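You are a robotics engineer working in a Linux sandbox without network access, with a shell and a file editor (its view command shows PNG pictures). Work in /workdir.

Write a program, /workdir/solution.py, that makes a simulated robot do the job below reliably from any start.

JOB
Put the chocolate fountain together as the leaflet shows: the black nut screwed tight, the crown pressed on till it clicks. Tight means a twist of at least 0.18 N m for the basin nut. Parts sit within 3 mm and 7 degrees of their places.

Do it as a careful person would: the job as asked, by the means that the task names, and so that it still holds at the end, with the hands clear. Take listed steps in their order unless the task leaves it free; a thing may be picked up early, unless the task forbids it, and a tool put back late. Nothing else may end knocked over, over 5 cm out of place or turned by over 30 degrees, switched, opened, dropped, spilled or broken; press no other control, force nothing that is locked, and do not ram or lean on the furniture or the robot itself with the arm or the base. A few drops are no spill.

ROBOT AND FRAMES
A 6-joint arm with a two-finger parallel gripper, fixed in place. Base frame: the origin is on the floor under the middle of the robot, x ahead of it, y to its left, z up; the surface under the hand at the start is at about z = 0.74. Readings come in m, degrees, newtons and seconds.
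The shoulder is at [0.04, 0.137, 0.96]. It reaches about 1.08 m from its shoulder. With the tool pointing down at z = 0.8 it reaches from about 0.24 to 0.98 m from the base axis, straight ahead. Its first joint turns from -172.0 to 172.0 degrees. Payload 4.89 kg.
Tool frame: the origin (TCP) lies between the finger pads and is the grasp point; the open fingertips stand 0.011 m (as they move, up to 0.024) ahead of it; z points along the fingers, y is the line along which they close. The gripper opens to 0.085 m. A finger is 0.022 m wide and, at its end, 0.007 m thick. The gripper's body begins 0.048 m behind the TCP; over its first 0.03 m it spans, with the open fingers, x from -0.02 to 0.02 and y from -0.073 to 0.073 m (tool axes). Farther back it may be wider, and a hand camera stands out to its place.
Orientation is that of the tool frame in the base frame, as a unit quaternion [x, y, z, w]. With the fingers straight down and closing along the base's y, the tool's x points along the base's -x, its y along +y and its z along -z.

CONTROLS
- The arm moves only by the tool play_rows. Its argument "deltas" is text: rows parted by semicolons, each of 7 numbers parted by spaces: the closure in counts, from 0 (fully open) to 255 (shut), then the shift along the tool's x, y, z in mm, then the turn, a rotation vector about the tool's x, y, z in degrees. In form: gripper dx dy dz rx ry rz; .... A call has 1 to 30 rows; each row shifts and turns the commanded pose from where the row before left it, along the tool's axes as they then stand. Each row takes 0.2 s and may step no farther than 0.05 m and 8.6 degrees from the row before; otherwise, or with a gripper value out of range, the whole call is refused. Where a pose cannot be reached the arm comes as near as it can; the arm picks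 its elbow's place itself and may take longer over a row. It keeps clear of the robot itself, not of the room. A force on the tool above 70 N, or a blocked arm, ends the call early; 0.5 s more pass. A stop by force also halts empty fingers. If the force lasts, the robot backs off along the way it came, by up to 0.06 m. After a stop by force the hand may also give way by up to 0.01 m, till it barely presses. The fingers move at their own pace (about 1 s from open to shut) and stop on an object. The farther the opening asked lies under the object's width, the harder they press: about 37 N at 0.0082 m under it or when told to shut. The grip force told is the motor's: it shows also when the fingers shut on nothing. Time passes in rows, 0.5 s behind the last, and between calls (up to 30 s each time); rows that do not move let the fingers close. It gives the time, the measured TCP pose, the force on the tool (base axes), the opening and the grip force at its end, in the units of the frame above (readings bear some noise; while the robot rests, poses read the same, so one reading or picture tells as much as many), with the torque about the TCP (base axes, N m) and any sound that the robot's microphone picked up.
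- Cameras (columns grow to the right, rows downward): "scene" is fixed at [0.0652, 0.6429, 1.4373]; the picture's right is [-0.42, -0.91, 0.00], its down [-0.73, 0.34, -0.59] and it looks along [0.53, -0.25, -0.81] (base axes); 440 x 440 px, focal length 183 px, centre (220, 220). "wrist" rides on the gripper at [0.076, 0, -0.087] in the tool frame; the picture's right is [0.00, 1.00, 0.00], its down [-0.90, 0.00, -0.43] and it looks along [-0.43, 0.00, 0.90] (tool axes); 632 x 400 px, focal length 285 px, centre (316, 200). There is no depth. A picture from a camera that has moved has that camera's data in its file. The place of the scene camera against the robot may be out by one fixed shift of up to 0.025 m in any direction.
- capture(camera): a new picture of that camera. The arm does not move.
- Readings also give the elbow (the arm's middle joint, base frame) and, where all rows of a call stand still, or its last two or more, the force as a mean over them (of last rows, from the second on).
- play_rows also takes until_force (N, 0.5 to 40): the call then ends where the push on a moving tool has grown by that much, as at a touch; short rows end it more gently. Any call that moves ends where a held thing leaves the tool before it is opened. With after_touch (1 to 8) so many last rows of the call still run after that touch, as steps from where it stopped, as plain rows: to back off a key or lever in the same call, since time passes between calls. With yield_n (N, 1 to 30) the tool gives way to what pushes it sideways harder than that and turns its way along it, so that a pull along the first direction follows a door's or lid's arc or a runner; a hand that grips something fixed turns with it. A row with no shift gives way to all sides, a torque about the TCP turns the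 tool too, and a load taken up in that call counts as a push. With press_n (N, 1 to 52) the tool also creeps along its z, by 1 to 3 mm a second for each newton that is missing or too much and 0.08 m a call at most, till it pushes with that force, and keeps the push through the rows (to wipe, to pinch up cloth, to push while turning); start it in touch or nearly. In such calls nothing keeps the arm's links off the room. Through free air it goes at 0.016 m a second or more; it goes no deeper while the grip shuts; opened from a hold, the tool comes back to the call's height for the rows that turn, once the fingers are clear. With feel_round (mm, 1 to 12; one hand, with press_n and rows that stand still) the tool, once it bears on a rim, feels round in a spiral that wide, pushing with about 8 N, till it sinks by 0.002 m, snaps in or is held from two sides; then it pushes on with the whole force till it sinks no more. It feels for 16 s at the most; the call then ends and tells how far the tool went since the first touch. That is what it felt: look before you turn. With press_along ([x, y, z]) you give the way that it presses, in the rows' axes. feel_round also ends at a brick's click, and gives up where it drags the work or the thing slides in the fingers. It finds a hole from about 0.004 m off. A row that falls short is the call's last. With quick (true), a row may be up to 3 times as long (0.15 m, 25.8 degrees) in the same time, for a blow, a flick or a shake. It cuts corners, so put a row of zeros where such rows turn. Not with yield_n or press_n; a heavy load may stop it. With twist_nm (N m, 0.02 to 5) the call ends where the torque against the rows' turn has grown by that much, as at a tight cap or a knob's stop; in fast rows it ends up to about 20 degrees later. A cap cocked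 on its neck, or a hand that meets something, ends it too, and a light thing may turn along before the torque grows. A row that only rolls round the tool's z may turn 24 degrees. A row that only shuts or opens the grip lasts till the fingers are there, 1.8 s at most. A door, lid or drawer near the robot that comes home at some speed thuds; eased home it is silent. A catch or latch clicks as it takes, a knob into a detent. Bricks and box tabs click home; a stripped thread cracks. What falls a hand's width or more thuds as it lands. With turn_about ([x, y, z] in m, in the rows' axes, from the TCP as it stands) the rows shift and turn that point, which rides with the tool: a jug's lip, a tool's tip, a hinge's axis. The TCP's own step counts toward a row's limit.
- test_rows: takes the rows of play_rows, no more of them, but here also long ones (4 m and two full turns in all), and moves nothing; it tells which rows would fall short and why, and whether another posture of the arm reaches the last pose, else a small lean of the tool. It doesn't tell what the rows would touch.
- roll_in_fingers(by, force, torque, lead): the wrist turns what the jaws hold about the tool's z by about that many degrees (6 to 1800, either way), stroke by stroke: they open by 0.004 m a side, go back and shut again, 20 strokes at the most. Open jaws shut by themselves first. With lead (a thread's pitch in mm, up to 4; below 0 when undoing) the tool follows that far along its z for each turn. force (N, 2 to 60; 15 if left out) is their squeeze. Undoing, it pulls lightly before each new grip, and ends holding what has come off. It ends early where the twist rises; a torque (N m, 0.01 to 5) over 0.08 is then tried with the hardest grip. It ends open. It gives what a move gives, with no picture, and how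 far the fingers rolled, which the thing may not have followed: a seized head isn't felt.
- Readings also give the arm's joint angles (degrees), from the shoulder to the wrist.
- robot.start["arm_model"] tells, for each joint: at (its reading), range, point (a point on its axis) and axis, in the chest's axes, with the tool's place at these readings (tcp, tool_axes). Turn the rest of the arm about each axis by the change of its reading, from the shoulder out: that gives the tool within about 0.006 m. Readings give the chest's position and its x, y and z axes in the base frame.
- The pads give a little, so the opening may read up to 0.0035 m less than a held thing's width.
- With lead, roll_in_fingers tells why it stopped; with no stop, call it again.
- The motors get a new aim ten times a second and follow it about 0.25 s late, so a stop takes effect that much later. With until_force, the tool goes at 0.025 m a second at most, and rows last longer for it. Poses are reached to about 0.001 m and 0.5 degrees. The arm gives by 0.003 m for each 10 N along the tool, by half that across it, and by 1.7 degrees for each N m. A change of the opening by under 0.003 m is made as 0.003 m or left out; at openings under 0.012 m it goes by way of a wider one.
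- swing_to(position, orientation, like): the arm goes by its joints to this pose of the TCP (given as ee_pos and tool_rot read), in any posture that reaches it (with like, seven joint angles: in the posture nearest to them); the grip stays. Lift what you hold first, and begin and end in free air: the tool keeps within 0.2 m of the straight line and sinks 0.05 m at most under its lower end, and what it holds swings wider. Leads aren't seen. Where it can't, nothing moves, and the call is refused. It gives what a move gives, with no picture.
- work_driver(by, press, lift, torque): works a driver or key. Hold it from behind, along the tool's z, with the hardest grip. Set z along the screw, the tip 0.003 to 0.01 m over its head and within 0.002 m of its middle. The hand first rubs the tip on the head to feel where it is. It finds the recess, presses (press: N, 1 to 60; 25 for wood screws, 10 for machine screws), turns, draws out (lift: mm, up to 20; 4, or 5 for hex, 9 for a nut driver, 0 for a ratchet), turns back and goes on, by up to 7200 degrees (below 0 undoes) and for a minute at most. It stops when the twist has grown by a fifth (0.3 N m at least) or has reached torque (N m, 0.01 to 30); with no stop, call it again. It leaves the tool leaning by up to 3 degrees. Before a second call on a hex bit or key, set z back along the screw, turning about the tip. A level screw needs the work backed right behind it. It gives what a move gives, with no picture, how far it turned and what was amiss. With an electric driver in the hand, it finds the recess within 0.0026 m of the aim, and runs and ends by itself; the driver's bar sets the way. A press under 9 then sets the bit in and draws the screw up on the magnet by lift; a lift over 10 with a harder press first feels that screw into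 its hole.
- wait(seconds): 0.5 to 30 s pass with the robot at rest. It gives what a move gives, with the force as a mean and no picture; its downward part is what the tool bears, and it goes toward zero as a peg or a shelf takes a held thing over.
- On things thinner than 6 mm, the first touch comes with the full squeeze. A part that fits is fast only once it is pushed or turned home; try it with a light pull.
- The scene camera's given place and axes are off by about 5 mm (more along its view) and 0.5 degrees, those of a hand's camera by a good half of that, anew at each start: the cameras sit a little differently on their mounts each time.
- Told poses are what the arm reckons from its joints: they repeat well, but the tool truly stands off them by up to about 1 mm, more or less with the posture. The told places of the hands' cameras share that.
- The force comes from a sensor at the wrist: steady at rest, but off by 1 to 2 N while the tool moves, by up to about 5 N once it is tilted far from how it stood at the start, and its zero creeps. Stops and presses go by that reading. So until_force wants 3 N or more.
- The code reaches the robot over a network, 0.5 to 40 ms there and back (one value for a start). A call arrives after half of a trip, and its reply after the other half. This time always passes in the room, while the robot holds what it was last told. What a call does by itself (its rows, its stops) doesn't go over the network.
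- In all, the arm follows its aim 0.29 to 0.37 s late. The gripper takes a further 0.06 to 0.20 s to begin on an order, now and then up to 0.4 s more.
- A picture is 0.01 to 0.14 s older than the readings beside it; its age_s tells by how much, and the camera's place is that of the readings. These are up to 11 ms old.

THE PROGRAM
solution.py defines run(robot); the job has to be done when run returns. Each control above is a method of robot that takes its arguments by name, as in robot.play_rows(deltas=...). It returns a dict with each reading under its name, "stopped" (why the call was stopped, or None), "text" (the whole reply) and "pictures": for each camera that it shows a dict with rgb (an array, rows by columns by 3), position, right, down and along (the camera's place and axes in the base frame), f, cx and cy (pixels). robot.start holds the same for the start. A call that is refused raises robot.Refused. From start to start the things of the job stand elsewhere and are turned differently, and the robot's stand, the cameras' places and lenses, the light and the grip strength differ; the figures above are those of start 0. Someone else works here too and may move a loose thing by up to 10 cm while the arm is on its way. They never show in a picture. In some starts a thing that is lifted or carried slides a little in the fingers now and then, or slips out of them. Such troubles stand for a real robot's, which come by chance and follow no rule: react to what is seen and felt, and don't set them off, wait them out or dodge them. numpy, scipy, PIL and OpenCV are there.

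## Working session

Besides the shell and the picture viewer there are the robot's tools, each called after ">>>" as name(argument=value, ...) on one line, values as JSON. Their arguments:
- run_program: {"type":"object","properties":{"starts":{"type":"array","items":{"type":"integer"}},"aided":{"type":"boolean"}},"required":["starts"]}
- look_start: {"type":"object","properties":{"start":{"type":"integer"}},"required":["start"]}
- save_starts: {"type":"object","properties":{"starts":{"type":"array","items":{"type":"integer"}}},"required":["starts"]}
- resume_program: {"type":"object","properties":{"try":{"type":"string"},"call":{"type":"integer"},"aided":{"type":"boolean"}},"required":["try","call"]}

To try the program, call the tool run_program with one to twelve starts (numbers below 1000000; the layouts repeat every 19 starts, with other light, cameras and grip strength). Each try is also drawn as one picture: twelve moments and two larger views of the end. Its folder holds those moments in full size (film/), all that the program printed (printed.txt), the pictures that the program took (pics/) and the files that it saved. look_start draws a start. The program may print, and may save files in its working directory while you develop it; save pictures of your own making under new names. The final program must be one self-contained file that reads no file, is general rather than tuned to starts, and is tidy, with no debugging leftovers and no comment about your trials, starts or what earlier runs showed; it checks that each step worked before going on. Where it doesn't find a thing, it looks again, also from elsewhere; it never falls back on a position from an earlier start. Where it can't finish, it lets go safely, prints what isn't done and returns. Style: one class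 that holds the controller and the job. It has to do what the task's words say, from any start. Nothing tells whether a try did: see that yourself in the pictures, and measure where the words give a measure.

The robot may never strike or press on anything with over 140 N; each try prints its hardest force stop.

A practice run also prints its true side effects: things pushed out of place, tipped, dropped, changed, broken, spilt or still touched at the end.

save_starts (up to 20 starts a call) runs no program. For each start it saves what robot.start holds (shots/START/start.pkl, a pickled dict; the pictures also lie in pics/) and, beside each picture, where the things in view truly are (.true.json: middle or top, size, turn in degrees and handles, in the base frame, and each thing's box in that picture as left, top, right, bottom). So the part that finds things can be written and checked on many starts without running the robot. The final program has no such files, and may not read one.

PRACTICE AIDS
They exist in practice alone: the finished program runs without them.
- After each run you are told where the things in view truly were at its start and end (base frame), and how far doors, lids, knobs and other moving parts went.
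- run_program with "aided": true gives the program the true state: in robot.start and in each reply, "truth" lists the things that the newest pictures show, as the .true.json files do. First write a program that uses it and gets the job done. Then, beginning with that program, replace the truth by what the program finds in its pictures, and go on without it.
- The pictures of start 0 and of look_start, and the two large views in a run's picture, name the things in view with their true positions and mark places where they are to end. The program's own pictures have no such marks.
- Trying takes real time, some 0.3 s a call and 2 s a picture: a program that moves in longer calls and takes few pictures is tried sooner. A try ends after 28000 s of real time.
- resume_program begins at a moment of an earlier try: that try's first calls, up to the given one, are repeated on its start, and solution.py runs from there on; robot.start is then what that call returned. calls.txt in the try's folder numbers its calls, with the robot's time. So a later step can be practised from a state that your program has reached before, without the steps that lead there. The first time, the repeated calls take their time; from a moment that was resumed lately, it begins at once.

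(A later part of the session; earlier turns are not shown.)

```bash
cd /workdir && cat src/b_vision.py
```

```text
# ---------------------------------------------------------------- edges in pictures

# The edges that show, in mm: rings as (radius, height), upright walls as (radius, bottom, top).
RINGS = {
    'base': [(69.5, 55), (54.1, 74.5), (10.5, 97.3), (7.3, 97.3)],
    'basin': [(84.4, 43.3), (80.3, 43.3), (12.8, 3.4)],
    'nut': [(16.3, 0), (15.9, 13.1), (12.6, 13.1)],
    'tower': [(24.5, 0), (24.5, 52), (21.5, 55), (21.5, 88), (18.5, 91), (18.5, 121), (15.5, 124), (15.4, 156.5),
              (12.6, 157.3)],
    'auger': [(6.2, 177.3)],
    'stand': [(13, 66)],
    'large tier': [(64, 0.3), (26.2, 26), (25.2, 42), (22.1, 42), (22.2, 23.5)],
    'medium tier': [(49.9, 0.1), (23.2, 21.1), (22.2, 37.1), (19.1, 37.1), (19.2, 18.4)],
    'small tier': [(37.9, 0.4), (20.1, 17.5), (19.2, 33.4), (16.1, 33.4), (16.1, 15.1)],
    'crown': [(19.3, 0), (28, 19.2), (27.9, 32.2), (26.1, 32.2), (18.4, 13.3), (9.4, 13.2)],
}
WALLS = {
    'base': [(69.8, 8, 55), (12, 78, 95)],
    'nut': [(16.8, 0, 13)],
    'tower': [(24.5, 0, 52), (21.5, 55, 88), (18.5, 91, 121), (15.5, 124, 157)],
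    'auger': [(6.6, 161, 177), (4.5, 0, 18), (4.5, 151, 158)],
    'large tier': [(25.2, 27, 42)],
    'medium tier': [(22.2, 22, 37)],
    'small tier': [(19.2, 18.5, 33)],
    'crown': [(19.3, 0, 10), (28, 19, 32)],
}
FLIGHT_RADIUS, FLIGHT_PITCH, FLIGHT_THICKNESS, FLIGHT_SPAN = 11.3, 16.3, 1.5, (22, 148)

# slopes: the brightness gradients; ridges: thin edges by their doubled direction.
View = namedtuple('View', 'camera tool opening focal centre rgb slopes ridges')


def told_camera(picture):
    axes = np.column_stack([picture['right'], picture['down'], picture['along']])
    return pose_of(picture['position'], Rotation.from_matrix(axes).as_matrix())


def make_view(picture, tool, opening, mount=np.eye(4)):
    light = np.log(picture['rgb'].astype(np.float32) + 12)
    dx, dy = (ndimage.gaussian_filter(light, (0.8, 0.8, 0), order=order) for order in ((0, 1, 0), (1, 0, 0)))
    doubled = ((dx + 1j * dy) ** 2).mean(-1)
    strength, angle = np.sqrt(np.abs(doubled)), np.angle(doubled) / 2
    rows, columns = np.indices(strength.shape, np.float32)
    near, far = ([cv2.remap(strength, columns + d * np.cos(angle), rows + d * np.sin(angle), cv2.INTER_LINEAR)
                  for d in (-reach, reach)] for reach in (1, 3))
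    sharp = np.maximum(strength - np.minimum(*far), 0) * (strength >= np.maximum(*near))
    ridges = np.exp(2j * angle) * sharp ** 4 / (sharp ** 4 + (0.008 + 1.5 * np.median(strength)) ** 4)
    return View(told_camera(picture) @ mount, tool, opening, picture['f'],
                np.array([picture['cx'], picture['cy']]) - 0.5, picture['rgb'], np.dstack([dx, dy]),
                np.dstack([ridges.real, ridges.imag]).astype(np.float32))


def project(view, points):
    local = (points - view.camera[:3, 3]) @ view.camera[:3, :3]
    return local[..., :2] / np.maximum(local[..., 2:], 1e-4) * view.focal + view.centre


def project_edges(view, points, tangents):
    """The pixels of points on edges, and the edges' normals in the picture."""
    pixels = project(view, points)
    return pixels, unit(project(view, points + 1e-4 * tangents) - pixels) @ [[0, -1], [1, 0]]


def sample(image, pixels):
    """The image's values at the pixels; zero outside it."""
    flat = np.clip(pixels, -10, 10000).reshape(-1, 2).astype(np.float32)
    padded = np.pad(flat, ((0, -len(flat) % 512 or 512), (0, 0))).reshape(-1, 512, 2)
    values = cv2.remap(image, padded, None, cv2.INTER_LINEAR).reshape(-1, *image.shape[2:])
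    return values[:len(flat)].reshape(pixels.shape[:-1] + image.shape[2:])


def free_pixels(view):
    """One where the fingers aren't in the way."""
    y, z = view.opening / 2 / MM, fingertip(view.opening) / MM
    links = [[(y, z - 3), (y + 7.5, z - 3), (y + 7.5, z - 45), (y, z - 45)],
             [(y + 4, z - 15), (y + 11, z - 15), (y + 12, z - 50), (y + 12, z - 75), (y + 3, z - 75)],
             [(y + 10, z - 51), (y + 27, z - 44), (70, -52), (70, -70), (y + 10, -70)]]
    mask = np.zeros(view.rgb.shape[:2], np.uint8)
    mask[4:-14, 4:-4] = 1
    for outline in links:
        for side in (-1, 1):
            corners = np.array([(x, side * y, z) for y, z in outline for x in (-11, 11)]) * MM
            hull = cv2.convexHull(np.round(project(view, carried(view.tool, corners))).astype(np.int32))
            cv2.fillConvexPoly(mask, hull, 0)
            cv2.polylines(mask, [hull], True, 0, 4)
    return mask


def edges_of(body, view, spacing):
    """Points on the body's edges as the view has them, `spacing` pixels apart, and the edges' directions."""
    eye = (view.camera[:3, 3] - foot_of(body)) @ body.pose[:3, :3] / MM
    lines, points, tangents = [], [], []

    def count(length, middle):
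        return int(length * view.focal / spacing / max(np.linalg.norm(eye - middle), 80)) + 3

    for radius, height in RINGS.get(body.name, ()):
        angles = np.linspace(0, 2 * np.pi, count(2 * np.pi * radius, height * UP) + 5, endpoint=False)
        points.append(radius * level(angles) + height * UP)
        tangents.append(level(angles + np.pi / 2))
    for radius, bottom, top in WALLS.get(body.name, ()):
        if math.hypot(*eye[:2]) > 1.2 * radius:
            for side in (-1, 1):
                out = radius * level(math.atan2(eye[1], eye[0]) + side * math.acos(radius / math.hypot(*eye[:2])))
                lines.append((out + bottom * UP, out + top * UP))
    if body.name == 'flights':
        heights = np.linspace(*FLIGHT_SPAN, count(300, 100 * UP))
        angles = 2 * np.pi * heights / FLIGHT_PITCH
        for side in (-0.5, 0.5):
            points.append(FLIGHT_RADIUS * level(angles) + (heights[:, None] + side * FLIGHT_THICKNESS) * UP)
            tangents.append(unit(2 * np.pi * FLIGHT_RADIUS * level(angles + np.pi / 2) + FLIGHT_PITCH * UP))
    if body.name == 'stand':
        low = np.array([(-1, -1, 0), (1, -1, 0), (1, 1, 0), (-1, 1, 0)]) * STAND_WIDTH / 2 / MM
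        high = low + STAND_HEIGHT / MM * UP
        lines += [*zip(high, np.roll(high, 1, axis=0)), *zip(low, np.roll(low, 1, axis=0)), *zip(low, high)]
    if body.name == 'leaflet':
        across = np.array([BOARD_WIDTH / 2, 0, 0])
        top = BOARD_LENGTH * np.array([0, math.sin(BOARD_LEAN), math.cos(BOARD_LEAN)])
        corners = np.array([-across, across, across + top, top - across]) / MM
        lines += zip(corners, np.roll(corners, 1, axis=0))
    for a, b in lines:
        middle = (a + b) / 2
        run = np.linspace(a, b, count(np.linalg.norm(np.cross(b - a, unit(eye - middle))), middle))[1:-1]
        points.append(run)
        tangents.append(np.broadcast_to(unit(b - a), run.shape))
    return carried(body.pose, np.concatenate(points) * MM), np.concatenate(tangents) @ body.pose[:3, :3].T


def in_sight(points, eye, bodies):
    """Which points no body hides from the eye, by marching along their rays."""
    clear = np.ones(len(points), bool)
    rays, lengths = unit(eye - points), np.linalg.norm(eye - points, axis=1)
    for body in bodies:
        live, gone = np.flatnonzero(clear), np.full(clear.sum(), 1.2 * MM)
        while len(live):
            gap = distance_to(body, points[live] + gone[:, None] * rays[live])
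            clear[live[gap < -0.6 * MM]] = False
            gone += np.maximum(gap, 1.2 * MM + 0.01 * gone)
            going = (gap >= -0.6 * MM) & (gone < lengths[live])
            live, gone = live[going], gone[going]
    return clear


def visible_edges(view, bodies, others=(), spacing=4):
    """The bodies' edge points that the view shows, with their pixels and the edges' normals in the picture."""
    free, found = free_pixels(view), []
    hiding = [body for body in (*bodies, *others) if body.name in OUTLINES]
    for body in bodies:
        points, tangents = edges_of(body, view, spacing)
        keep = sample(free, project(view, points)) > 0
        keep[keep] = in_sight(points[keep], view.camera[:3, 3], hiding)
        found.append(np.hstack([points, tangents])[keep])
    points, tangents = np.hsplit(np.concatenate(found), 2)
    return (points, *project_edges(view, points, tangents))


def pixel_rates(view, points, normals):
    """How many pixels each edge moves along its normal for a metre's shift of its point."""
    local = (points - view.camera[:3, 3]) @ view.camera[:3, :3]
    rates = np.column_stack([normals, -(normals * local[:, :2]).sum(1) / local[:, 2]]) * view.focal / local[:, 2:]
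    return rates @ view.camera[:3, :3].T


def twist_rates(points, rates, frame):
    return np.hstack([rates @ frame[:3, :3], np.cross(points - frame[:3, 3], rates) @ frame[:3, :3]])


def edge_offsets(view, pixels, normals, reach):
    """How far along its normal the picture's edge lies from each pixel, and a weight for it (zero for none)."""
    steps = np.arange(-reach - 0.5, reach + 0.51, 0.5)
    slopes = sample(view.slopes, pixels[:, None] + steps[:, None] * normals[:, None])
    nx, ny = normals[:, None, :1], normals[:, None, 1:]
    across = np.sqrt(((slopes[..., :3] * nx + slopes[..., 3:] * ny) ** 2).mean(-1))
    along = np.sqrt(((slopes[..., :3] * ny - slopes[..., 3:] * nx) ** 2).mean(-1))
    before, here, after = across[:, :-2], across[:, 1:-1], across[:, 2:]
    trust = (here > before) * (here >= after) * here ** 2 / (here ** 2 + 8 * along[:, 1:-1] ** 2 + 0.02 ** 2)
    best = np.arange(len(pixels)), np.argmax(trust * np.sqrt(here) * np.exp(-(steps[1:-1] / reach) ** 2), axis=1)
    curve = np.minimum(before[best] - 2 * here[best] + after[best], -1e-9)
    return steps[1:-1][best[1]] + np.clip(0.25 * (before[best] - after[best]) / curve, -0.25, 0.25), trust[best]


def robust_solve(rates, offsets, trust, spread, so_far, scale):
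    """The change of some unknowns that lays the edges on the picture's; `spread` is how far they may be off."""
    free = np.asarray(spread) > 0
    rates, stiffness = rates[:, free], (1.5 / np.asarray(spread)[free]) ** 2
    change, weights = np.zeros(len(free)), trust
    for _ in range(6):
        change[free] = np.linalg.solve((rates.T * weights) @ rates + np.diag(stiffness),
                                       (rates.T * weights) @ offsets - stiffness * so_far[free])
        weights = trust / (1 + ((offsets - rates @ change[free]) / scale) ** 2)
    return change


def agreement(view, pixels, normals, blur):
    """About 1 where the picture has an edge with this normal within `blur` pixels, about 0 in clutter."""
    ridges = sample(cv2.GaussianBlur(view.ridges, (0, 0), blur) * (2.5 * blur), pixels)
    nx, ny = normals[..., 0], normals[..., 1]
    return np.minimum(ridges[..., 0] * (nx ** 2 - ny ** 2) + ridges[..., 1] * 2 * nx * ny, 1)


def borne_out(sights, bodies):
    """The bodies' edge points in all the sights, and how well the pictures agree with each.

    A sight is a view together with the other bodies that may be in the way in it.
    """
    found = []
    for view, others in sights:
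        points, pixels, normals = visible_edges(view, bodies, others)
        near = np.linalg.norm(points - view.camera[:3, 3], axis=1) < 0.17
        found.append((points, np.where(near, agreement(view, pixels, normals, 1.8), agreement(view, pixels, normals, 1))))
    return map(np.concatenate, zip(*found))


def support(sights, bodies):
    """The share of the bodies' edges that the pictures bear out, and on how many points that rests."""
    _, shares = borne_out(sights, bodies)
    return shares.sum() / (len(shares) + 10), len(shares)


def best_supported(sights, options):
    return max(((support(sights, bodies)[0], bodies) for bodies in options), key=lambda pair: pair[0], default=(0, []))


def best_twist(sights, bodies, twists, blur, frame=None):
    """The bodies after that one of the twists (in `frame`, else the first body's) which suits the pictures best."""
    frame = bodies[0].pose if frame is None else frame
    moves = frame @ nudge(twists) @ np.linalg.inv(frame)
    total, count = np.zeros(len(moves)), np.zeros(len(moves))
    for view, others in sights:
        points, _, normals = visible_edges(view, bodies, others, spacing=7)
        pixels = project(view, carried(moves, points))
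        shown = sample(free_pixels(view), pixels) > 0
        total, count = total + (agreement(view, pixels, normals, blur) * shown).sum(1), count + shown.sum(1)
    return [moved(body, moves[np.argmax(total / (count + 0.3 * count.max() + 1))]) for body in bodies]


def refine(sights, bodies, spread, frame=None, reaches=(3, 2, 1.5)):
    """The bodies, moved as one till their edges lie on those of the pictures."""
    frame, so_far = bodies[0].pose if frame is None else frame, np.zeros(6)
    for reach in reaches:
        rows = []
        for view, others in sights:
            points, pixels, normals = visible_edges(view, bodies, others)
            rows.append((twist_rates(points, pixel_rates(view, points, normals), frame),
                         *edge_offsets(view, pixels, normals, reach)))
        change = robust_solve(*map(np.concatenate, zip(*rows)), spread, so_far, reach / 3)
        so_far += change
        move = frame @ nudge(change) @ np.linalg.inv(frame)
        bodies, frame = [moved(body, move) for body in bodies], move @ frame
    return bodies


def slide_to_fit(sights, stack):
    """A stack that stands on the table, slid till it fits the pictures."""
    return refine(sights, stack, [4 * MM, 4 * MM, 0.3 * MM, 0, 0, 0.1 * (stack[0].name == 'stand')])


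def grid(*ranges):
    return np.stack(np.meshgrid(*[np.atleast_1d(values) for values in ranges], indexing='ij'), -1).reshape(-1, len(ranges))


def on_plane(view, pixels, height):
    rays = np.column_stack([(pixels - view.centre) / view.focal, np.ones(len(pixels))]) @ view.camera[:3, :3].T
    eye = view.camera[:3, 3]
    return eye[:2] + rays[:, :2] * ((height - eye[2]) / np.minimum(rays[:, 2], -1e-3))[:, None]


def edges_on_plane(view, height):
    """The picture's thin edges cast on a level plane: their places, directions and the lengths they count for."""
    ridges = view.ridges @ [1, 1j] * free_pixels(view)
    rows, columns = np.nonzero(np.abs(ridges) > 0.2)
    pixels, ridges = np.column_stack([columns, rows]), ridges[rows, columns]
    spots = on_plane(view, pixels, height)
    steps = on_plane(view, pixels + level(np.angle(ridges) / 2 + np.pi / 2)[:, :2], height) - spots
    return spots, steps, np.abs(ridges) * np.minimum(np.linalg.norm(steps, axis=1), 2.5 * MM)


def peaks_of(values, count):
    tops = np.argwhere(values == ndimage.maximum_filter(values, 7))
    return tops[np.argsort(-values[tuple(tops.T)])[:count]]


def ring_centres(views, rings, middle, reach, count):
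    """The likeliest places of an upright axis with these rings (radius, z), by the votes of all edge pixels."""
    cell = 2 * MM
    bins = int(2 * reach / cell)
    corner = middle[:2] - reach
    total = 0
    for radius, height in rings:
        spots, steps, weights = map(np.concatenate, zip(*(edges_on_plane(view, height) for view in views)))
        votes = np.zeros((bins, bins), np.float32)
        for side in (-radius, radius):
            cells = np.floor((spots + side * unit(steps) @ [[0, 1], [-1, 0]] - corner) / cell).astype(int)
            inside = np.all((cells >= 0) & (cells < bins), axis=1)
            np.add.at(votes, tuple(cells[inside].T), weights[inside])
        blur = 1 + radius / 0.06
        sharp = cv2.GaussianBlur(votes, (0, 0), blur) - cv2.GaussianBlur(votes, (0, 0), 4 * blur)
        total = total + blur * np.sqrt(np.maximum(sharp, 0))
    return corner + (peaks_of(total, count) + 0.5) * cell


def square_poses(views, height, middle, reach, count):
    """The likeliest places and headings of the stand's top, by the votes of all edge pixels."""
    cell, headings = 3 * MM, 48
    bins = int(2 * reach / cell)
    corner = middle[:2] - reach
    votes = np.zeros(headings * bins * bins)
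    for view in views:
        spots, steps, weights = edges_on_plane(view, height)
        for side in (-1, 1):
            ahead = side * unit(steps)
            heading = np.round(np.arctan2(ahead[:, 1], ahead[:, 0]) / (2 * np.pi) * headings).astype(int) % headings
            along = np.linspace(-0.45, 0.45, 20)[:, None, None]
            cells = np.floor((spots + STAND_WIDTH * (along * ahead + ahead @ [[0, 0.5], [-0.5, 0]]) - corner) / cell)
            inside = np.all((cells >= 0) & (cells < bins), axis=-1)
            index = (heading * bins + cells[..., 0]) * bins + cells[..., 1]
            votes += np.bincount(index[inside].astype(int), (weights * inside)[inside], len(votes))
    votes = ndimage.gaussian_filter(votes.reshape(headings, bins, bins).astype(np.float32), 0.8, mode='wrap')
    total = np.sqrt(votes).reshape(4, -1, bins, bins).sum(0)
    return [(corner + (top + 0.5) * cell, total[:, top[0], top[1]].argmax() * 2 * np.pi / headings)
            for top in peaks_of(total.max(0), count)]


def straight_lines(views, height, count):
    """The longest straight edges on a level plane, each as the heading of its normal and its distance from the origin."""
    spots, steps, weights = map(np.concatenate, zip(*(edges_on_plane(view, height) for view in views)))
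    cell, bins, headings = 4 * MM, 400, np.radians(np.arange(360))
    votes = np.zeros((len(headings), bins))
    for tally, normal in zip(votes, level(headings)[:, :2]):
        cells = (spots @ normal / cell).astype(int)
        fitting = (np.abs(unit(steps) @ normal) < 0.12) & (cells > 0) & (cells < bins)
        tally += np.bincount(cells[fitting], weights[fitting], bins)
    return [(headings[row], (column + 0.5) * cell) for row, column in peaks_of(votes, count)]


def candidates(stack, views, middle, reach, count):
    """A stack of upright bodies, moved to each place within `reach` of `middle` where the pictures hint at it."""
    floor = foot_of(stack[0])[2]
    if stack[0].name == 'stand':
        places = square_poses(views, floor + STAND_HEIGHT, middle, reach, count)
    else:
        rings = [(radius * MM, foot_of(body)[2] + height * MM) for body in stack for radius, height in RINGS[body.name]]
        places = [(centre, 0) for centre in ring_centres(views, rings, middle, reach, count)]
    moves = [pose_of([*centre, floor], turn(heading * UP)) @ np.linalg.inv(stack[0].pose) for centre, heading in places]
    return [[moved(body, move) for body in stack] for move in moves]


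def find_leaflets(sights, table):
    """The leaflets on their boards: long straight edges on the table, with a leaning side at one end at least."""
    rated = []
    for heading, distance in straight_lines([view for view, _ in sights], table, 30):
        board = Body('leaflet', pose_of(distance * level(heading) + table * UP, turn((heading - np.pi / 2) * UP)))
        face = board.pose[:3, :3] @ [0, -math.cos(BOARD_LEAN), math.sin(BOARD_LEAN)]
        facing = [sight for sight in sights if (sight[0].camera[:3, 3] - foot_of(board)) @ face > 0.15]
        if not facing:
            continue
        slides = np.arange(-1, 1, 5 * MM)[:, None] * board.pose[:3, 0]
        points, tangents = edges_of(board, facing[0][0]._replace(camera=shifted(board.pose, 0.6 * UP)), 6)
        total = 0
        for view, _ in facing:
            pixels, normals = project_edges(view, points + slides[:, None], tangents)
            total = total + ((agreement(view, pixels, normals, 2) - 0.2) * sample(free_pixels(view), pixels)).sum(1)
        board = Body('leaflet', shifted(board.pose, slides[np.argmax(total)]))
        board, = refine(facing, [board], [0.01, 0.01, 0, 0, 0, 0.03], reaches=(5, 3, 2))
        points, shares = borne_out(facing, [board])
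        at_foot = points[:, 2] < table + MM
        if min(shares[part].sum() / (part.sum() + 20) for part in (at_foot, ~at_foot)) > 0.3:
            rated.append((shares.sum(), board))
    boards = []
    for _, board in sorted(rated, key=lambda pair: -pair[0]):
        if all(np.linalg.norm(foot_of(board) - foot_of(other)) > 0.35 for other in boards):
            boards.append(board)
    return boards


def calibrate(views, bodies):
    """Adjusts the camera's mount, the table's height and the bodies' places till all the views agree.

    Returns the correction of the mount and the bodies.
    """
    spread = np.r_[3 * MM, 3 * MM, 5 * MM, 0.006, 0.006, 0.006, 3 * MM, np.full(2 * len(bodies), 0.02)]
    so_far = np.zeros(len(spread))
    for reach in (6, 6, 4, 4, 3, 2, 2, 1.5, 1.5):
        rows = []
        for view in views:
            view = view._replace(camera=view.camera @ nudge(so_far[:6]))
            for index, body in enumerate(bodies):
                points, pixels, normals = visible_edges(view, [body], [other for other in bodies if other is not body])
                rates, row = pixel_rates(view, points, normals), np.zeros((len(points), len(spread)))
                row[:, :6], row[:, 6] = -twist_rates(points, rates, view.camera), rates[:, 2]
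                row[:, 7 + 2 * index:9 + 2 * index] = rates[:, :2]
                rows.append((row, *edge_offsets(view, pixels, normals, reach)))
        change = robust_solve(*map(np.concatenate, zip(*rows)), spread, so_far, reach / 3)
        so_far += change
        bodies = [moved(body, pose_of([*shift, change[6]])) for body, shift in zip(bodies, change[7:].reshape(-1, 2))]
    return nudge(so_far[:6]), bodies
```

```bash
cd /workdir && cat src/c_head.py src/c_plan.py
```

```text
# ---------------------------------------------------------------- the job

SPARE_OPENING, RELEASE_OPENING = 0.02, 0.014
HOVER = 0.015
TRAVEL_ROOM = 0.03
SURVEY_HEIGHT = 0.35
SURE = 0.42
TOUCH = 5


class FountainBuilder:
    """Drives the robot and keeps what it knows of the table: a body for each thing that it has seen."""

    def __init__(self, robot):
        self.robot = robot
        self.arm = read_arm(robot.start)
        self.mount = np.eye(4)
        self.table = TABLE
        self.things = {}
        self.fixtures = []
        self.vacated = []
        self.held = None
        self.lost = False
        self.nut_down = False
        self.done = []
        self.sounds = []
        self.closure = 0
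        self.view = None
        self.note(robot.start)
        self.tool_in_camera = np.linalg.inv(told_camera(robot.start['pictures']['wrist'])) @ self.pose

    # ------------------------------------------------------------ moving

    def note(self, reply):
        self.reading = reply
        self.pose = pose_of(reply['ee_pos'], Rotation.from_quat(reply['tool_rot']).as_matrix())
        self.opening = min(reply['finger_gap'], FULL_OPENING)
        self.sounds.append(str(reply.get('heard')))
        if self.held and (self.opening < 2 * MM or 'left the tool' in str(reply.get('stopped'))):
            part, self.held = moved(self.held, self.pose), None
            self.things[part.name], self.lost = part, True
            raise RuntimeError(f'the {part.name} slipped out of the fingers')
        return reply

    def play(self, poses, **options):
        """Runs through the poses, a row for each, and tells why it was stopped, if it was."""
        rows = []
        for before, after in zip([self.pose, *poses], poses):
            step = np.linalg.inv(before) @ after
            numbers = [*step[:3, 3] / MM, *Rotation.from_matrix(step[:3, :3]).as_rotvec(degrees=True)]
            rows.append(f'{self.closure} ' + ' '.join(f'{number:.3f}' for number in numbers))
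        for first in range(0, len(rows), 30):
            if self.note(self.robot.play_rows(deltas='; '.join(rows[first:first + 30]), **options))['stopped']:
                break
        return self.reading['stopped']

    def line(self, goal, pace=0.02, **options):
        shift = goal[:3, 3] - self.pose[:3, 3]
        spin = Rotation.from_matrix(goal[:3, :3] @ self.pose[:3, :3].T).as_rotvec()
        count = int(max(np.linalg.norm(shift) / pace, np.linalg.norm(spin) / 0.1)) + 1
        part = np.r_[np.arange(1, count + 1) / count, 1][:, None]
        return self.play(pose_of(self.pose[:3, 3] + part * shift, turn(part * spin) @ self.pose[:3, :3]), **options)

    def rise(self, by, pace=0.02):
        self.line(shifted(self.pose, by * UP), pace)

    def set_fingers(self, opening):
        self.closure = int(round(255 * (1 - np.clip(opening / FULL_OPENING, 0, 1))))
        self.play([self.pose] * 2)

    def travel(self, goal):
        stopped = self.play([*self.route(goal), goal])
        if stopped:
            raise RuntimeError(f'stopped on the way: {stopped}')

    def route(self, goal):
        """Poses that lead to the goal with room to spare: straight if it can be, else over or round things."""
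        start, end = polar_state(self.arm, self.pose), polar_state(self.arm, goal)
        chance = np.random.default_rng(0)
        ways = [[start, end]]
        for height in self.table + np.arange(0.07, 0.56, 0.04):
            for radius in (1.1, 0.9, 0.8, 0.7, 0.55):
                lifted = [np.r_[min(s[0], radius), s[1], max(s[2], height), s[3:]] for s in (start, end)]
                ways.append([start, *lifted, end])
        for _ in range(300):
            vias = [start + (end - start) * chance.uniform(low, low + 0.4, 6) for low in (-0.1, 0.7)]
            for via, near in zip(vias, (start, end)):
                via[:4] += chance.normal([-0.03, 0, 0.08, 0], [0.08, 0.12, 0.08, 0.3])
                via[4:] = near[4:]
            ways.append([start, *vias, end])
        ways.sort(key=lambda way: sum(map(span, way, way[1:])))
        at_ends = self.room(np.array([self.pose, goal]), self.opening, self.held)
        for wanted in (TRAVEL_ROOM, TRAVEL_ROOM / 3):
            for way in ways:
                states = np.concatenate([np.linspace(a, b, 2 * int(span(a, b) / 0.028 + 1) + 1)[1:]
                                         for a, b in zip(way, way[1:]) if span(a, b) > 1e-6] or [[end, end]])
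                poses = polar_poses(self.arm, states)
                away = [np.linalg.norm(poses[:, :3, 3] - pose[:3, 3], axis=1) for pose in (self.pose, goal)]
                needed = np.minimum.reduce([np.full(len(poses), wanted)]
                                           + [max(room, -0.01) - 3 * MM + 0.15 * d for room, d in zip(at_ends, away)])
                if all((self.room(poses[first::4], self.opening, self.held) > needed[first::4]).all()
                       for first in (0, 2, 1, 3) if first < len(poses)):
                    return poses[1::2]
        raise RuntimeError('no free way for the arm')

    # ------------------------------------------------------------ planning

    def stack(self, name):
        """The thing with all that stands on the same axis, the lowest first."""
        stack = [body for body in self.things.values() if apart(body, self.things[name]) < 0.02]
        return sorted(stack, key=lambda body: foot_of(body)[2])

    def room(self, poses, opening, held=None, fingered=(), without=()):
        """How far hand, arm and held part stay from everything at each pose; -1 where the arm can't go.

        The fingers' ends and the held part may be at the `fingered` things, and close to the table if some are named.
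        """
        joints, balls = solve_arm(self.arm, poses)
        possible = np.all((joints > self.arm.limits[:, 0]) & (joints < self.arm.limits[:, 1]), axis=-1)
        result = np.full(possible.shape, -1.0)
        if not possible.any():
            return result
        local, ends = hand_points(round(opening, 3))
        hand = carried(poses[possible], local)
        groups = {'ends': (hand[:, ends], 0), 'hand': (hand[:, ~ends], 0), 'arm': (balls[possible], LINK_RADIUS)}
        if held:
            groups['held'] = (carried(poses[possible] @ held.pose, skin_of(held.name)), 0)
        bodies = [body for body in self.things.values() if body.name not in without]
        bodies += [Body('knob', body.pose) for body in bodies if body.name == 'base']
        least = np.full(len(hand), 0.05)
        for kind, (points, radius) in groups.items():
            at_work = fingered and kind in ('ends', 'held')
            gaps = [distance_to(fixture, points) for fixture in self.fixtures]
            gaps.append(np.where(points[..., 2] > self.table - MM, 1, -1) if at_work else points[..., 2] - self.table)
            if kind != 'arm':
                gaps.append(np.linalg.norm((points - self.arm.shoulder)[..., :2], axis=-1) - 0.22)
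            for gap in gaps:
                least = np.minimum(least, gap.min(-1) - radius)
            middle = points.mean(1)
            extent = np.linalg.norm(points - middle[:, None], axis=-1).max() + radius + 0.05
            for body in bodies:
                near = distance_to(body, middle) < extent
                if near.any() and not (at_work and body.name in fingered):
                    least[near] = np.minimum(least[near], distance_to(body, points[near]).min(-1) - radius)
        result[possible] = least
        return result

    def best_heading(self, part, grasp, height, opening, least):
        """The hand's best pose round the axis of a part that goes up or down by `height`: (merit, pose) or None."""
        poses = part.pose @ pose_of(axes=turn(np.radians(np.arange(0, 360, 7.5))[:, None] * UP)) @ grasp
        fingered = [part.name] + [body.name for body in self.things.values() if apart(body, part) < 0.02]
        rises = np.linspace(0, height, int(height / 0.03) + 2)[:, None] * UP
        room = self.room(shifted(poses[:, None], rises), opening, fingered=fingered, without=[part.name]).min(1)
        joints = np.nan_to_num(solve_arm(self.arm, poses)[0])
        strain = 0.25 * np.abs(joints[:, 5]) + 0.3 * np.abs(joints[:, 4] - np.pi / 2) + np.maximum(joints[:, 2] - 2.3, 0)
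        merit = np.where(room > least, np.minimum(room / 0.004, 2 + np.minimum(room, 0.025) / 0.012) - strain, -np.inf)
        return (merit.max(), poses[merit.argmax()]) if room.max() > least else None

    def lift_for(self, part):
        """How far a part has to go up to be free of what it stands in or on."""
        tops = [foot_of(body)[2] + size_of(body.name)[1] for body in self.things.values()
                if body.name != part.name and apart(body, part) < 0.02]
        return max([0.04] + [top + HOVER - foot_of(part)[2] for top in tops])

    def seated(self, name):
        """The part as it is to sit on the fountain."""
        height = NUT_HOME if name == 'nut' and self.nut_down else STEPS[name].seat
        return Body(name, pose_of(foot_of(self.things['base']) + height * UP))

    def plan_pick(self, part, grasp):
        return self.best_heading(part, grasp, self.lift_for(part), STEPS[part.name].width + SPARE_OPENING, 1.5 * MM)

    def plan_fit(self, name, grasp, least=4 * MM):
        step = STEPS[name]
        return self.best_heading(self.seated(name), grasp, step.entry + HOVER - step.seat,
                                 step.width + RELEASE_OPENING, least)

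    def choose_grasp(self, name):
        """The hand's pose at the part; if it can be, for a grasp that also serves at the fountain."""
        options = []
        for grasp in grasps_for(name):
            pick = self.plan_pick(self.things[name], grasp.pose)
            if pick:
                fit = self.plan_fit(name, grasp.pose) or (-20,)
                options.append((min(pick[0], fit[0]) + 0.3 * max(pick[0], fit[0]) - grasp.cost, pick[1]))
        if not options:
            raise RuntimeError(f'no room to take the {name}')
        return max(options, key=lambda option: option[0])[1]

    def aligned(self, pose, foot):
        """The pose nearest to this one in which the held part stands upright over `foot`."""
        axes = (pose @ self.held.pose)[:3, :3]
        return pose_of(foot, turn(swing(axes[:, 2], UP)) @ axes) @ np.linalg.inv(self.held.pose)

    def viewpoint(self, pose, bodies):
        """A free pose near this one, turned alike, from which the camera tells well where the bodies stand."""
        steps = np.linspace(-0.12, 0.12, 7)
        shifts = grid(steps, steps, [0, 0.04, 0.09])
        poses = shifted(pose, shifts)
        wanted = np.clip(self.room(pose[None], self.opening, self.held)[0] - MM, 0, TRAVEL_ROOM / 2)
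        free = self.room(poses, self.opening, self.held) >= wanted
        best = 0, pose
        for candidate, distance in zip(poses[free], np.linalg.norm(shifts[free], axis=1)):
            view = self.view._replace(camera=candidate @ np.linalg.inv(self.view.tool) @ self.view.camera,
                                      tool=candidate, opening=self.opening)
            points, _, normals = visible_edges(view, bodies, self.sights([view], bodies)[0][1], spacing=12)
            rates = pixel_rates(view, points, normals)[:, :2]
            merit = np.linalg.eigvalsh(rates.T @ rates)[0] * math.exp(-distance / 0.08)
            if merit > best[0]:
                best = merit, candidate
        return best[1]
```

```bash
cd /workdir && cat src/d_look.py
```

```text
    # ------------------------------------------------------------ looking

    def look(self):
        picture = self.robot.capture(camera='wrist')['pictures']['wrist']
        self.pose = told_camera(picture) @ self.tool_in_camera
        self.view = make_view(picture, self.pose, self.opening, self.mount)
        return self.view

    def look_down(self, radius, bearing, height=SURVEY_HEIGHT, heading=0):
        self.travel(polar_poses(self.arm, np.array([[radius, bearing, self.table + height, heading, 0, 0]]))[0])
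        return self.look()

    def polar_place(self, body):
        offset = foot_of(body) - self.arm.shoulder
        return math.hypot(*offset[:2]), math.atan2(offset[1], offset[0])

    def sights(self, views, bodies):
        """The views, each with all that could hide these bodies in it."""
        names = [body.name for body in bodies]
        others = [body for body in self.things.values() if body.name not in names]
        held = [self.held] if self.held and self.held.name not in names else []
        return [(view, others + [moved(body, view.tool) for body in held]) for view in views]

    def locate(self, stack, views, middle, reach, count=8):
        """Looks for a stack of things in the views, and takes note of it if it is there."""
        sights, best = self.sights(views, stack), (SURE, [])
        for found in candidates(stack, views, middle, reach, count):
            if all(apart(found[0], other) > 0.7 * (size_of(found[0].name)[0] + size_of(other.name)[0])
                   for other in sights[0][1] if other.name in self.things):
                found = slide_to_fit(sights, found)
                best = max(best, (support(sights, found)[0], found), key=lambda pair: pair[0])
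        self.things.update((body.name, body) for body in best[1])
        return bool(best[1])

    def calibrated(self, views):
        """Corrects the camera's mount by the things that the views show, and gives the views as they then are."""
        change, bodies = calibrate(views, list(self.things.values()))
        self.things = {body.name: body for body in bodies}
        self.mount, self.table = self.mount @ change, foot_of(self.things['base'])[2]
        return [view._replace(camera=view.camera @ change) for view in views]

    def survey(self):
        """Finds the base, tunes the camera on it, and then finds the parts and what stands behind them."""
        ahead = polar_state(self.arm, self.pose)[1]
        for swept in np.radians([0, 30, -30, 60, -60, 90, -90, 15, -15, 45, -45]):
            view = self.look_down(0.5, ahead + swept)
            if self.locate([Body('base', pose_of(self.table * UP))], [view], self.pose[:3, 3], 0.5):
                break
        else:
            raise RuntimeError('the base is nowhere to be seen')
        radius, bearing = self.polar_place(self.things['base'])
        fan = [(0.48, 38), (0.48, 12), (0.48, -15), (0.76, -15), (0.76, 12), (0.76, 38)]
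        views = [self.look_down(out, bearing + math.radians(aside)) for out, aside in fan]
        self.locate([self.things['base']], views, foot_of(self.things['base']), 0.15)
        radius, bearing = self.polar_place(self.things['base'])
        views += [self.look_down(radius, bearing, 0.22, heading) for heading in np.radians([-100, 0, 100])]
        views = self.calibrated(views)
        further = [(0.86, 0), (0.86, -22), (0.86, 25), (0.62, -35), (0.38, -10), (0.38, 25), (0.62, 55), (0.62, 25)]
        while not self.find_parts(views):
            if not further:
                raise RuntimeError('not all the parts are to be seen')
            out, aside = further.pop(0)
            views.append(self.look_down(out, bearing + math.radians(aside), SURVEY_HEIGHT - 0.03))
        views = self.calibrated(views)
        self.things['auger'] = Body('auger', pose_of(foot_of(self.things['stand']) + AUGER_FOOT * UP))
        self.fixtures = find_leaflets(self.sights(views, []), self.table)
        if self.fixtures:
            wall = Body('wall', self.fixtures[0].pose @ pose_of([0, 0.19, 0]))
            if all(distance_to(wall, foot_of(body)) > 0.05 for body in self.things.values()):
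                self.fixtures.append(wall)

    def find_parts(self, views):
        names = ('basin', 'large tier', 'tower', 'medium tier', 'stand', 'crown', 'small tier', 'nut')
        for name in names:
            for chosen in (views, views[-1:]):
                if name not in self.things:
                    self.locate([Body(name, pose_of(self.table * UP))], chosen, foot_of(self.things['base']), 0.6, 20)
        return all(name in self.things for name in names)

    def follow(self, name):
        """Brings a thing's place up to date by the newest view, and tells whether that shows it."""
        stack = self.stack(name)
        stack = [moved(body, pose_of((self.table - foot_of(stack[0])[2]) * UP)) for body in stack]
        sights = self.sights([self.view], stack)
        steps = np.linspace(-4, 4, 9) * MM
        starts = stack, best_twist(sights, stack, grid(steps, steps, steps[3:6], 0, 0, 0), 1.5)
        share, found = best_supported(sights, [slide_to_fit(sights, start) for start in starts])
        if share < SURE:
            return self.locate(stack, [self.view], foot_of(stack[0]), 0.14)
        self.things.update((body.name, body) for body in found)
        return True

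    def watch_others(self, name):
        """Follows up any other thing that the newest view should show and doesn't."""
        for other in {self.stack(other)[0].name for other in self.things} - {body.name for body in self.stack(name)}:
            stack = self.stack(other)
            share, count = support(self.sights([self.view], stack), stack)
            if count > 30 and share < 0.15:
                self.follow(other)

    def search(self, name):
        """Looks for a thing from above: first round its last place, then over the whole table."""
        radius, bearing = self.polar_place(self.things[name])
        ahead = self.polar_place(self.things['base'])[1]
        places = [(radius - 0.05, bearing), (radius - 0.15, bearing + 0.15), (radius, bearing - 0.15)]
        places += [(out, ahead + aside) for out in (0.76, 0.48) for aside in (-0.3, 0.15, 0.6)]
        for out, aside in places:
            self.look_down(np.clip(out, 0.35, 0.86), aside, SURVEY_HEIGHT + 0.1 * bool(self.held))
            self.watch_others(name)
            if self.locate(self.stack(name), [self.view], self.pose[:3, 3], 0.4):
                return
        raise RuntimeError(f'the {name} is nowhere to be seen')

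    def whereabouts(self, name):
        """Looks at a thing anew, and tells whether it is 'there', has 'moved', is 'gone' or is 'hidden'."""
        before, stack = self.things[name], self.stack(name)
        self.look()
        if self.held:
            self.measure_grip()
        if support(self.sights([self.view], stack), stack)[1] < 50:
            return 'hidden'
        seen = self.follow(name)
        self.watch_others(name)
        return 'gone' if not seen else 'there' if apart(before, self.things[name]) < 6 * MM else 'moved'

    def confirm(self, name, pose):
        """Goes near the pose to look at a thing, and tells whether it is where it was. If not, finds it again."""
        self.travel(self.viewpoint(pose, self.stack(name)))
        state = self.whereabouts(name)
        if state in ('gone', 'hidden'):
            self.search(name)
        return state == 'there'

    def measure_grip(self):
        """Finds in the newest view how the part sits in the fingers, and tells how well that fits."""
        part = moved(self.held, self.pose)
        sights = self.sights([self.view], [part])
        pinch, axis = carried(self.pose, (fingertip(self.opening) - 8 * MM) * UP)[0], part.pose[:3, 2]
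        across = unit(np.cross(self.pose[:3, 1], axis))
        steps, starts = np.linspace(-1, 1, 13), [[part]]
        if part.name == 'basin':
            spread = [3 * MM, 2 * MM, 3 * MM, 0.1, 0.1, 0.1]
            twists = grid(6 * MM * steps[::2], 0, 6 * MM * steps[::2], 0.25 * steps, 0.25 * steps, 0)
        else:
            pinch = foot_of(part) + axis * (axis @ (pinch - foot_of(part)))
            spread = [3 * MM, 0.5 * MM, 3 * MM, 0.01, 0.05, 0.3]
            twists = grid(12 * MM * steps, 0, 12 * MM * steps, 0, 0.2 * steps, 0)
        if part.name == 'auger':
            starts = [[part, Body('flights', part.pose @ pose_of(axes=turn(spin * UP)))] for spin in np.arange(8) * np.pi / 4]
        frame = pose_of(pinch, np.column_stack([across, np.cross(axis, across), axis]))
        best = -1, part
        for scale in (0, 1, 2.5):
            for start in starts if scale <= 1 or best[0] < 0.5 else ():
                fit = refine(sights, best_twist(sights, start, scale * twists, 1 + scale, frame) if scale else start, spread, frame)
                best = max(best, (support(sights, fit)[0] - 0.03 * scale, fit[0]), key=lambda pair: pair[0])
        if best[0] > 0.3:
            self.held = moved(best[1], np.linalg.inv(self.pose))
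        return best[0]

    def measure_seat(self, name):
        """Looks how a part that was let go sits on the fountain, and tells whether it is in its place."""
        self.things[name] = self.seated(name)
        self.travel(self.viewpoint(self.pose, [self.things[name]]))
        if self.whereabouts('base') in ('gone', 'hidden'):
            self.search('base')
        home = self.seated(name)
        sights = self.sights([self.view], [home])
        start = best_twist(sights, [home], grid(0, 0, np.arange(-7, 40) * MM, 0, 0, 0), 1.5)
        part, = refine(sights, start, [0.7 * MM, 0.7 * MM, 3 * MM, 0.03, 0.03, 0])
        self.lost = support(sights, [part])[0] < 0.3
        if self.lost or np.linalg.norm(foot_of(part) - foot_of(home)) > 3.5 * MM or tilt_of(part) > 5:
            self.things[name] = part
            return False
        return True
```

```bash
cd /workdir && cat src/e_job.py dev/debug.py dev/make.sh dev/vis.py
```

```text
    # ------------------------------------------------------------ handling the parts

    def pick(self, name):
        """Takes a part from where it stands and lifts it clear."""
        width = STEPS[name].width
        for _ in range(8):
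            grasp = np.linalg.inv(self.things[name].pose) @ self.choose_grasp(name)
            lift = self.lift_for(self.things[name])

            def over(height):
                return shifted(self.things[name].pose @ grasp, height * UP)

            self.set_fingers(width + SPARE_OPENING)
            if not self.confirm(name, over(lift)):
                continue
            self.travel(over(lift))
            if self.whereabouts(name) in ('moved', 'gone'):
                continue
            if not self.line(over(0.015), 0.005, until_force=TOUCH):
                self.line(over(0), 0.004, until_force=TOUCH)
            if self.whereabouts(name) == 'there' and np.linalg.norm((self.pose - over(0))[:3, 3]) < 6 * MM:
                self.line(over(0), 0.004, until_force=TOUCH)
                self.set_fingers(0)
                if abs(self.opening - width) < 4 * MM:
                    part = self.things.pop(name)
                    self.held = moved(part, np.linalg.inv(self.pose))
                    self.vacated.append(foot_of(part))
                    self.rise(lift, 0.01)
                    return
                self.set_fingers(width + SPARE_OPENING)
            self.rise(lift)
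        raise RuntimeError(f'the {name} could not be taken')

    def release(self):
        """Opens the fingers and lifts the hand off the part."""
        part, self.held = moved(self.held, self.pose), None
        self.things[part.name] = part
        self.set_fingers(STEPS[part.name].width + RELEASE_OPENING)
        self.rise(self.lift_for(part))

    def set_down(self):
        """Stands the held part on a free spot where a part has stood before; the auger goes into its stand."""
        name, options = self.held.name, []
        spots = [np.r_[spot[:2], self.table] for spot in self.vacated]
        if name == 'auger':
            spots = [foot_of(self.things['stand']) + AUGER_FOOT * UP]
        for spot in spots:
            part = Body(name, pose_of(spot))
            gap = min(apart(part, other) - size_of(other.name)[0] for other in self.things.values())
            plan = self.plan_pick(part, np.linalg.inv(self.held.pose))
            if plan and (name == 'auger' or gap > size_of(name)[0] + 0.01):
                options.append((min(gap, 0.15) - abs(self.polar_place(part)[0] - 0.6), plan[1], self.lift_for(part)))
        if not options:
            raise RuntimeError(f'no place to set the {name} down')
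        _, pose, lift = max(options, key=lambda option: option[0])
        self.travel(shifted(pose, lift * UP))
        self.line(shifted(pose, -4 * MM * UP), 0.004, until_force=TOUCH)
        self.release()

    def put_on(self, name):
        """Carries the held part to the fountain and lowers it into its place; tells whether it is there."""
        step = STEPS[name]
        for _ in range(6):
            fit = self.plan_fit(name, np.linalg.inv(self.held.pose), least=MM)
            if not fit:
                return False
            hover = shifted(fit[1], (step.entry + HOVER - step.seat) * UP)
            if not self.confirm('base', hover):
                continue
            self.travel(self.aligned(hover, foot_of(self.things['base']) + (step.entry + HOVER) * UP))
            if self.whereabouts('base') in ('moved', 'gone'):
                continue
            if self.lower(name):
                return True
            self.rise(max(hover[2, 3] - self.pose[2, 3], 0.01), 0.01)
        return False

    def lower(self, name):
        """Lowers the held part by feel. Where it catches, it is eased and tried again, away from what pushed it."""
        step, aside = STEPS[name], np.zeros(3)

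        def down_to(height, pace):
            goal = self.aligned(self.pose, foot_of(self.things['base']) + aside + height * UP)
            return self.line(goal, pace, until_force=TOUCH)

        for _ in range(4):
            free = np.array(self.reading['force'])
            now = foot_of(moved(self.held, self.pose))[2] - foot_of(self.things['base'])[2]
            stages = [height for height in (step.entry + 3 * MM, step.seat + 0.04) if step.seat < height < now - 5 * MM]
            touched = any(down_to(height, 0.005) for height in sorted(stages, reverse=True)) or down_to(step.seat - 5 * MM, 0.003)
            push = (self.reading['force'] - free) * [1, 1, 0]
            state = self.whereabouts('base')
            part = moved(self.held, self.pose)
            high = foot_of(part)[2] - foot_of(self.things['base'])[2] - step.seat
            if state == 'moved' or apart(part, self.things['base']) > 5 * MM or high < -3.5 * MM:
                return False
            if high < (4 if name == 'crown' else 2.5) * MM:
                return True
            if touched:
                self.rise(4 * MM, 0.004)
                aside = aside + 0.8 * MM * push / max(np.linalg.norm(push), 1)
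        return high < step.entry - step.seat - 0.01

    def press_crown(self, since):
        """Presses the held crown down till it clicks, and tells whether it did."""
        for _ in range(3):
            if self.clicked(since):
                break
            self.line(shifted(self.pose, -4 * MM * UP), MM, until_force=12)
        return self.clicked(since)

    def clicked(self, since):
        return any('snap' in sound or 'click' in sound for sound in self.sounds[since:])

    def tighten(self):
        """Screws the nut down from above, then tries its twist."""
        width, grasp = STEPS['nut'].width, grasps_for('nut')[0].pose
        for _ in range(4):
            fit = self.plan_fit('nut', grasp, least=MM)
            if not fit:
                break
            relative = shifted(fit[1], -foot_of(self.things['base']))
            self.set_fingers(width + RELEASE_OPENING)
            if not self.confirm('base', shifted(fit[1], 0.04 * UP)):
                continue
            self.travel(shifted(relative, foot_of(self.things['base']) + 0.03 * UP))
            self.line(shifted(relative, foot_of(self.things['base']) + 0.5 * MM * UP), 0.004, until_force=TOUCH)
            tight = self.whereabouts('base') != 'moved' and self.screw_down() and self.twist_holds()
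            self.set_fingers(width + RELEASE_OPENING)
            self.rise(0.04)
            self.nut_down = self.nut_down or tight
            if self.measure_seat('nut') and tight:
                return
        raise RuntimeError('the nut could not be screwed tight')

    def screw_down(self):
        lowest = self.pose[2, 3] - (foot_of(self.things['nut']) - foot_of(self.things['base']))[2] + NUT_HOME - MM
        for _ in range(4):
            lead = NUT_PITCH if self.pose[2, 3] > lowest else 0.01
            if self.note(self.robot.roll_in_fingers(by=720, lead=lead, torque=NUT_TWIST))['stopped']:
                return True
        return False

    def twist_holds(self):
        """Turns the gripped nut on slowly, and tells whether it bears the twist asked for."""
        self.rise(MM)
        self.set_fingers(0)
        turns = [self.pose @ pose_of(axes=turn(math.radians(angle) * UP)) for angle in range(1, 26)]
        return abs(self.opening - STEPS['nut'].width) < 4 * MM and bool(self.play(turns, twist_nm=0.2))

    # ------------------------------------------------------------ the whole

    def install(self, name):
        for _ in range(6):
            try:
                if self.lost:
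                    self.find_lost(name)
                if not self.held:
                    self.pick(name)
                since = len(self.sounds)
                if not self.put_on(name):
                    self.set_down()
                    continue
                fast = name != 'crown' or self.press_crown(since)
                self.release()
                if self.measure_seat(name) and fast:
                    if name == 'nut':
                        self.tighten()
                    return
            except RuntimeError as trouble:
                print(f'Trouble: {trouble}.')
        raise RuntimeError(f'the {name} would not go on')

    def find_lost(self, name):
        self.set_fingers(STEPS[name].width + SPARE_OPENING)
        self.rise(0.04)
        self.things[name] = Body(name, pose_of([*foot_of(self.things[name])[:2], self.table + AUGER_FOOT * (name == 'auger')]))
        self.search(name)
        self.lost = False

    def build(self):
        try:
            self.survey()
            for name in STEPS:
                self.install(name)
                self.done.append(name)
                print(f'The {name} is in place.')
        except (RuntimeError, self.robot.Refused) as trouble:
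            print(f'Giving up: {trouble}. Not done: {", ".join(name for name in STEPS if name not in self.done)}.')
        self.withdraw()

    def withdraw(self):
        """Lets go of what is held, at rest, and takes the hand up out of the way."""
        try:
            if self.held:
                self.set_down()
            radius, bearing = polar_state(self.arm, self.pose)[:2]
            self.travel(polar_poses(self.arm, np.array([[min(radius, 0.5), bearing, self.table + 0.4, 0, 0, 0]]))[0])
        except (RuntimeError, self.robot.Refused) as trouble:
            print(f'The hand stays where it is: {trouble}.')


def run(robot):
    FountainBuilder(robot).build()


import pickle, time, traceback
LOG=open('log.txt','w'); np.set_printoptions(suppress=True,linewidth=200)
SHORT={'fountain base':'base','fountain basin':'basin','large fountain tier':'large tier','medium fountain tier':'medium tier','small fountain tier':'small tier','basin nut':'nut','fountain tower':'tower','fountain crown':'crown','white auger':'auger','auger stand':'stand'}
def say(*a): print(*a,file=LOG,flush=True)
class Proxy:
    def __init__(s,r): s.r=r; s.n=0; s.start=r.start; s.Refused=r.Refused
    def __getattr__(s,k):
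        def f(**kw): s.n+=1; s.last=getattr(s.r,k)(**kw); return s.last
        return f
class Dbg(FountainBuilder):
    T={}; shots=0; depth=0
    def note(s,r):
        for t in r.get('truth') or []:
            if t['name'] in SHORT: s.T[SHORT[t['name']]]=t
        if r.get('stopped') or r.get('heard'): say('  '*s.depth+'  ! c%d'%s.robot.n,str(r.get('stopped'))[:70],r.get('heard') or '','F',r['force'],'Tz',r['ft_torque'][2],'gap',r['finger_gap'])
        return super().note(r)
    def look(s):
        old=s.pose; v=super().look(); s.shots+=1; r=s.robot.last
        if np.abs(old-s.pose)[:3,3].max()>3e-4: say('   (pose drift',((s.pose-old)[:3,3]*1e3).round(1),')')
        for t in r.get('truth') or []:
            if t['name'] in SHORT: s.T[SHORT[t['name']]]=t
        pickle.dump(dict(pic=r['pictures']['wrist'],T=dict(s.T),pose=s.pose,opening=s.opening,held=s.held and tuple(s.held),things={k:b.pose for k,b in s.things.items()},fixtures=[tuple(b) for b in s.fixtures],mount=s.mount,table=s.table,call=s.robot.n,done=list(s.done),nut_down=s.nut_down,vacated=list(s.vacated)),open(f'p{s.shots:03d}.pkl','wb'))
        return v
    def err(s,b):
        t=s.T.get(b.name)
        if not t: return ''
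        c=foot_of(b)+b.pose[:3,2]*size_of(b.name)[1]/2+(-0.003*level(math.radians(t['yaw']+90)) if b.name=='base' else 0)
        return 'err%s tilt %.0f/%s'%(((c-t['centre'])*1e3).round(1),tilt_of(b),t['tilt'])
def wrap_(name,info):
    def f(s,*a,**k):
        t=time.process_time()
        if info is None: say('  '*s.depth+name,*[x for x in a if isinstance(x,str)],'c%d t%.0f'%(s.robot.n,s.reading['clock']))
        s.depth+=1
        try: r=getattr(FountainBuilder,name)(s,*a,**k)
        except Exception as e: say('  '*s.depth+'EXC',name,repr(e)); raise
        finally: s.depth-=1
        if info: 
            m=info(s,r,*a)
            if m is not None: say('  '*s.depth+name,m,'(%.1fs)'%(time.process_time()-t) if time.process_time()-t>3 else '')
        elif r is not None: say('  '*s.depth+' ->',r)
        return r
    setattr(Dbg,name,f)
def sup(s,bs): return '%.2f/%d'%support(s.sights([s.view],bs),bs)
def hand(s):
    if not s.held: return ''
    p=moved(s.held,s.pose); return '| held rel%s %s'%(((foot_of(p)-foot_of(s.seated(p.name)))*1e3).round(1),s.err(p))
for n in 'install pick put_on lower set_down tighten screw_down twist_holds press_crown find_lost search withdraw'.split(): wrap_(n,None)
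wrap_('survey',lambda s,r:'p%d mount %s table %.4f fixtures %d '%(s.shots,(s.mount[:3,3]*1e3).round(1),s.table,len(s.fixtures))+' '.join(k[:3]+s.err(b)[3:].split(' tilt')[0] for k,b in s.things.items()))
wrap_('whereabouts',lambda s,r,n:'p%d %s %s %s %s %s'%(s.shots,n,r,sup(s,s.stack(n)),s.err(s.things[n]).split(' tilt')[0],hand(s)))
wrap_('measure_grip',lambda s,r:'%.2f'%r if r<0.5 else None)
wrap_('measure_seat',lambda s,r,n:'%s %s %s lost %s %s'%(n,r,sup(s,[s.things[n]]),s.lost,s.err(s.things[n])))
wrap_('choose_grasp',lambda s,r,n:'lean %.0f'%np.degrees(np.arcsin(-r[2,0])))
wrap_('locate',lambda s,r,st,*a:'%s %s %s'%(st[0].name,r,foot_of(s.things[st[0].name]).round(3) if r else '') if s.fixtures else None)
wrap_('viewpoint',lambda s,r,p,b:None)
def run(robot):
    b=Dbg(Proxy(robot))
    try: b.build()
    except Exception: traceback.print_exc(file=LOG); LOG.flush(); raise
    say('END c%d t%.0f'%(b.robot.n,b.reading['clock']),b.done)
cd /workdir; cat src/*.py > solution.py; [ "$1" = clean ] || cat dev/debug.py >> solution.py; python3 -m py_compile solution.py && wc -l solution.py
import sys,pickle,time,glob,os
exec(open('/workdir/src/a_geometry.py').read()+open('/workdir/src/b_vision.py').read())
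L=pickle.load(open('/workdir/dev/layouts.pkl','rb'))
NM={'large':'large tier','medium':'medium tier','small':'small tier'}
def rundir(s): return glob.glob(f'/workdir/runs/01[01]_start{s}')[0]
def load(f):
    d=pickle.load(open(f,'rb'))
    tool=d['pose'] if 'pose' in d else pose_of(d['ee'],Rotation.from_quat(d['rot']).as_matrix())
    return make_view(d['pic'],tool,d.get('opening',0.085)),d
def true_bodies(l):
    out={}
    for k,(x,y,a) in L[l].items():
        a=np.radians(a)
        if 'leaf' in k: out[k]=Body('leaflet',pose_of(np.array([x,y,.74])-0.0965*level(a+np.pi/2),turn(a*UP)))
        else: out[NM.get(k,k)]=Body(NM.get(k,k),pose_of([x,y,.74+(.006 if k=='auger' else 0)],turn(a*UP)))
    return out
def draw(view,bodies,others=(),sc=2):
    im=cv2.resize(view.rgb,None,fx=sc,fy=sc,interpolation=cv2.INTER_CUBIC)
    m=cv2.resize(free_pixels(view),None,fx=sc,fy=sc,interpolation=cv2.INTER_NEAREST); im[cv2.morphologyEx(m,cv2.MORPH_GRADIENT,np.ones((2,2)))>0]=(255,255,0)
    if bodies:
      _,px,n=visible_edges(view,bodies,others); o,t=edge_offsets(view,px,n,1.5)
      for p,oo,tt in zip(px,o,t):
        x,y=((p+.5)*sc-.5).round().astype(int); im[y:y+2,x:x+2]=(0,255,0) if tt>.3 and abs(oo)<.8 else (255,0,0)
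    return im
def sheet(ims,cols,out='/workdir/dev/m.png'):
    ims=list(ims)
    while len(ims)%cols: ims.append(np.zeros_like(ims[0]))
    cv2.imwrite(out,np.vstack([np.hstack(ims[i:i+cols]) for i in range(0,len(ims),cols)])[:,:,::-1])
```

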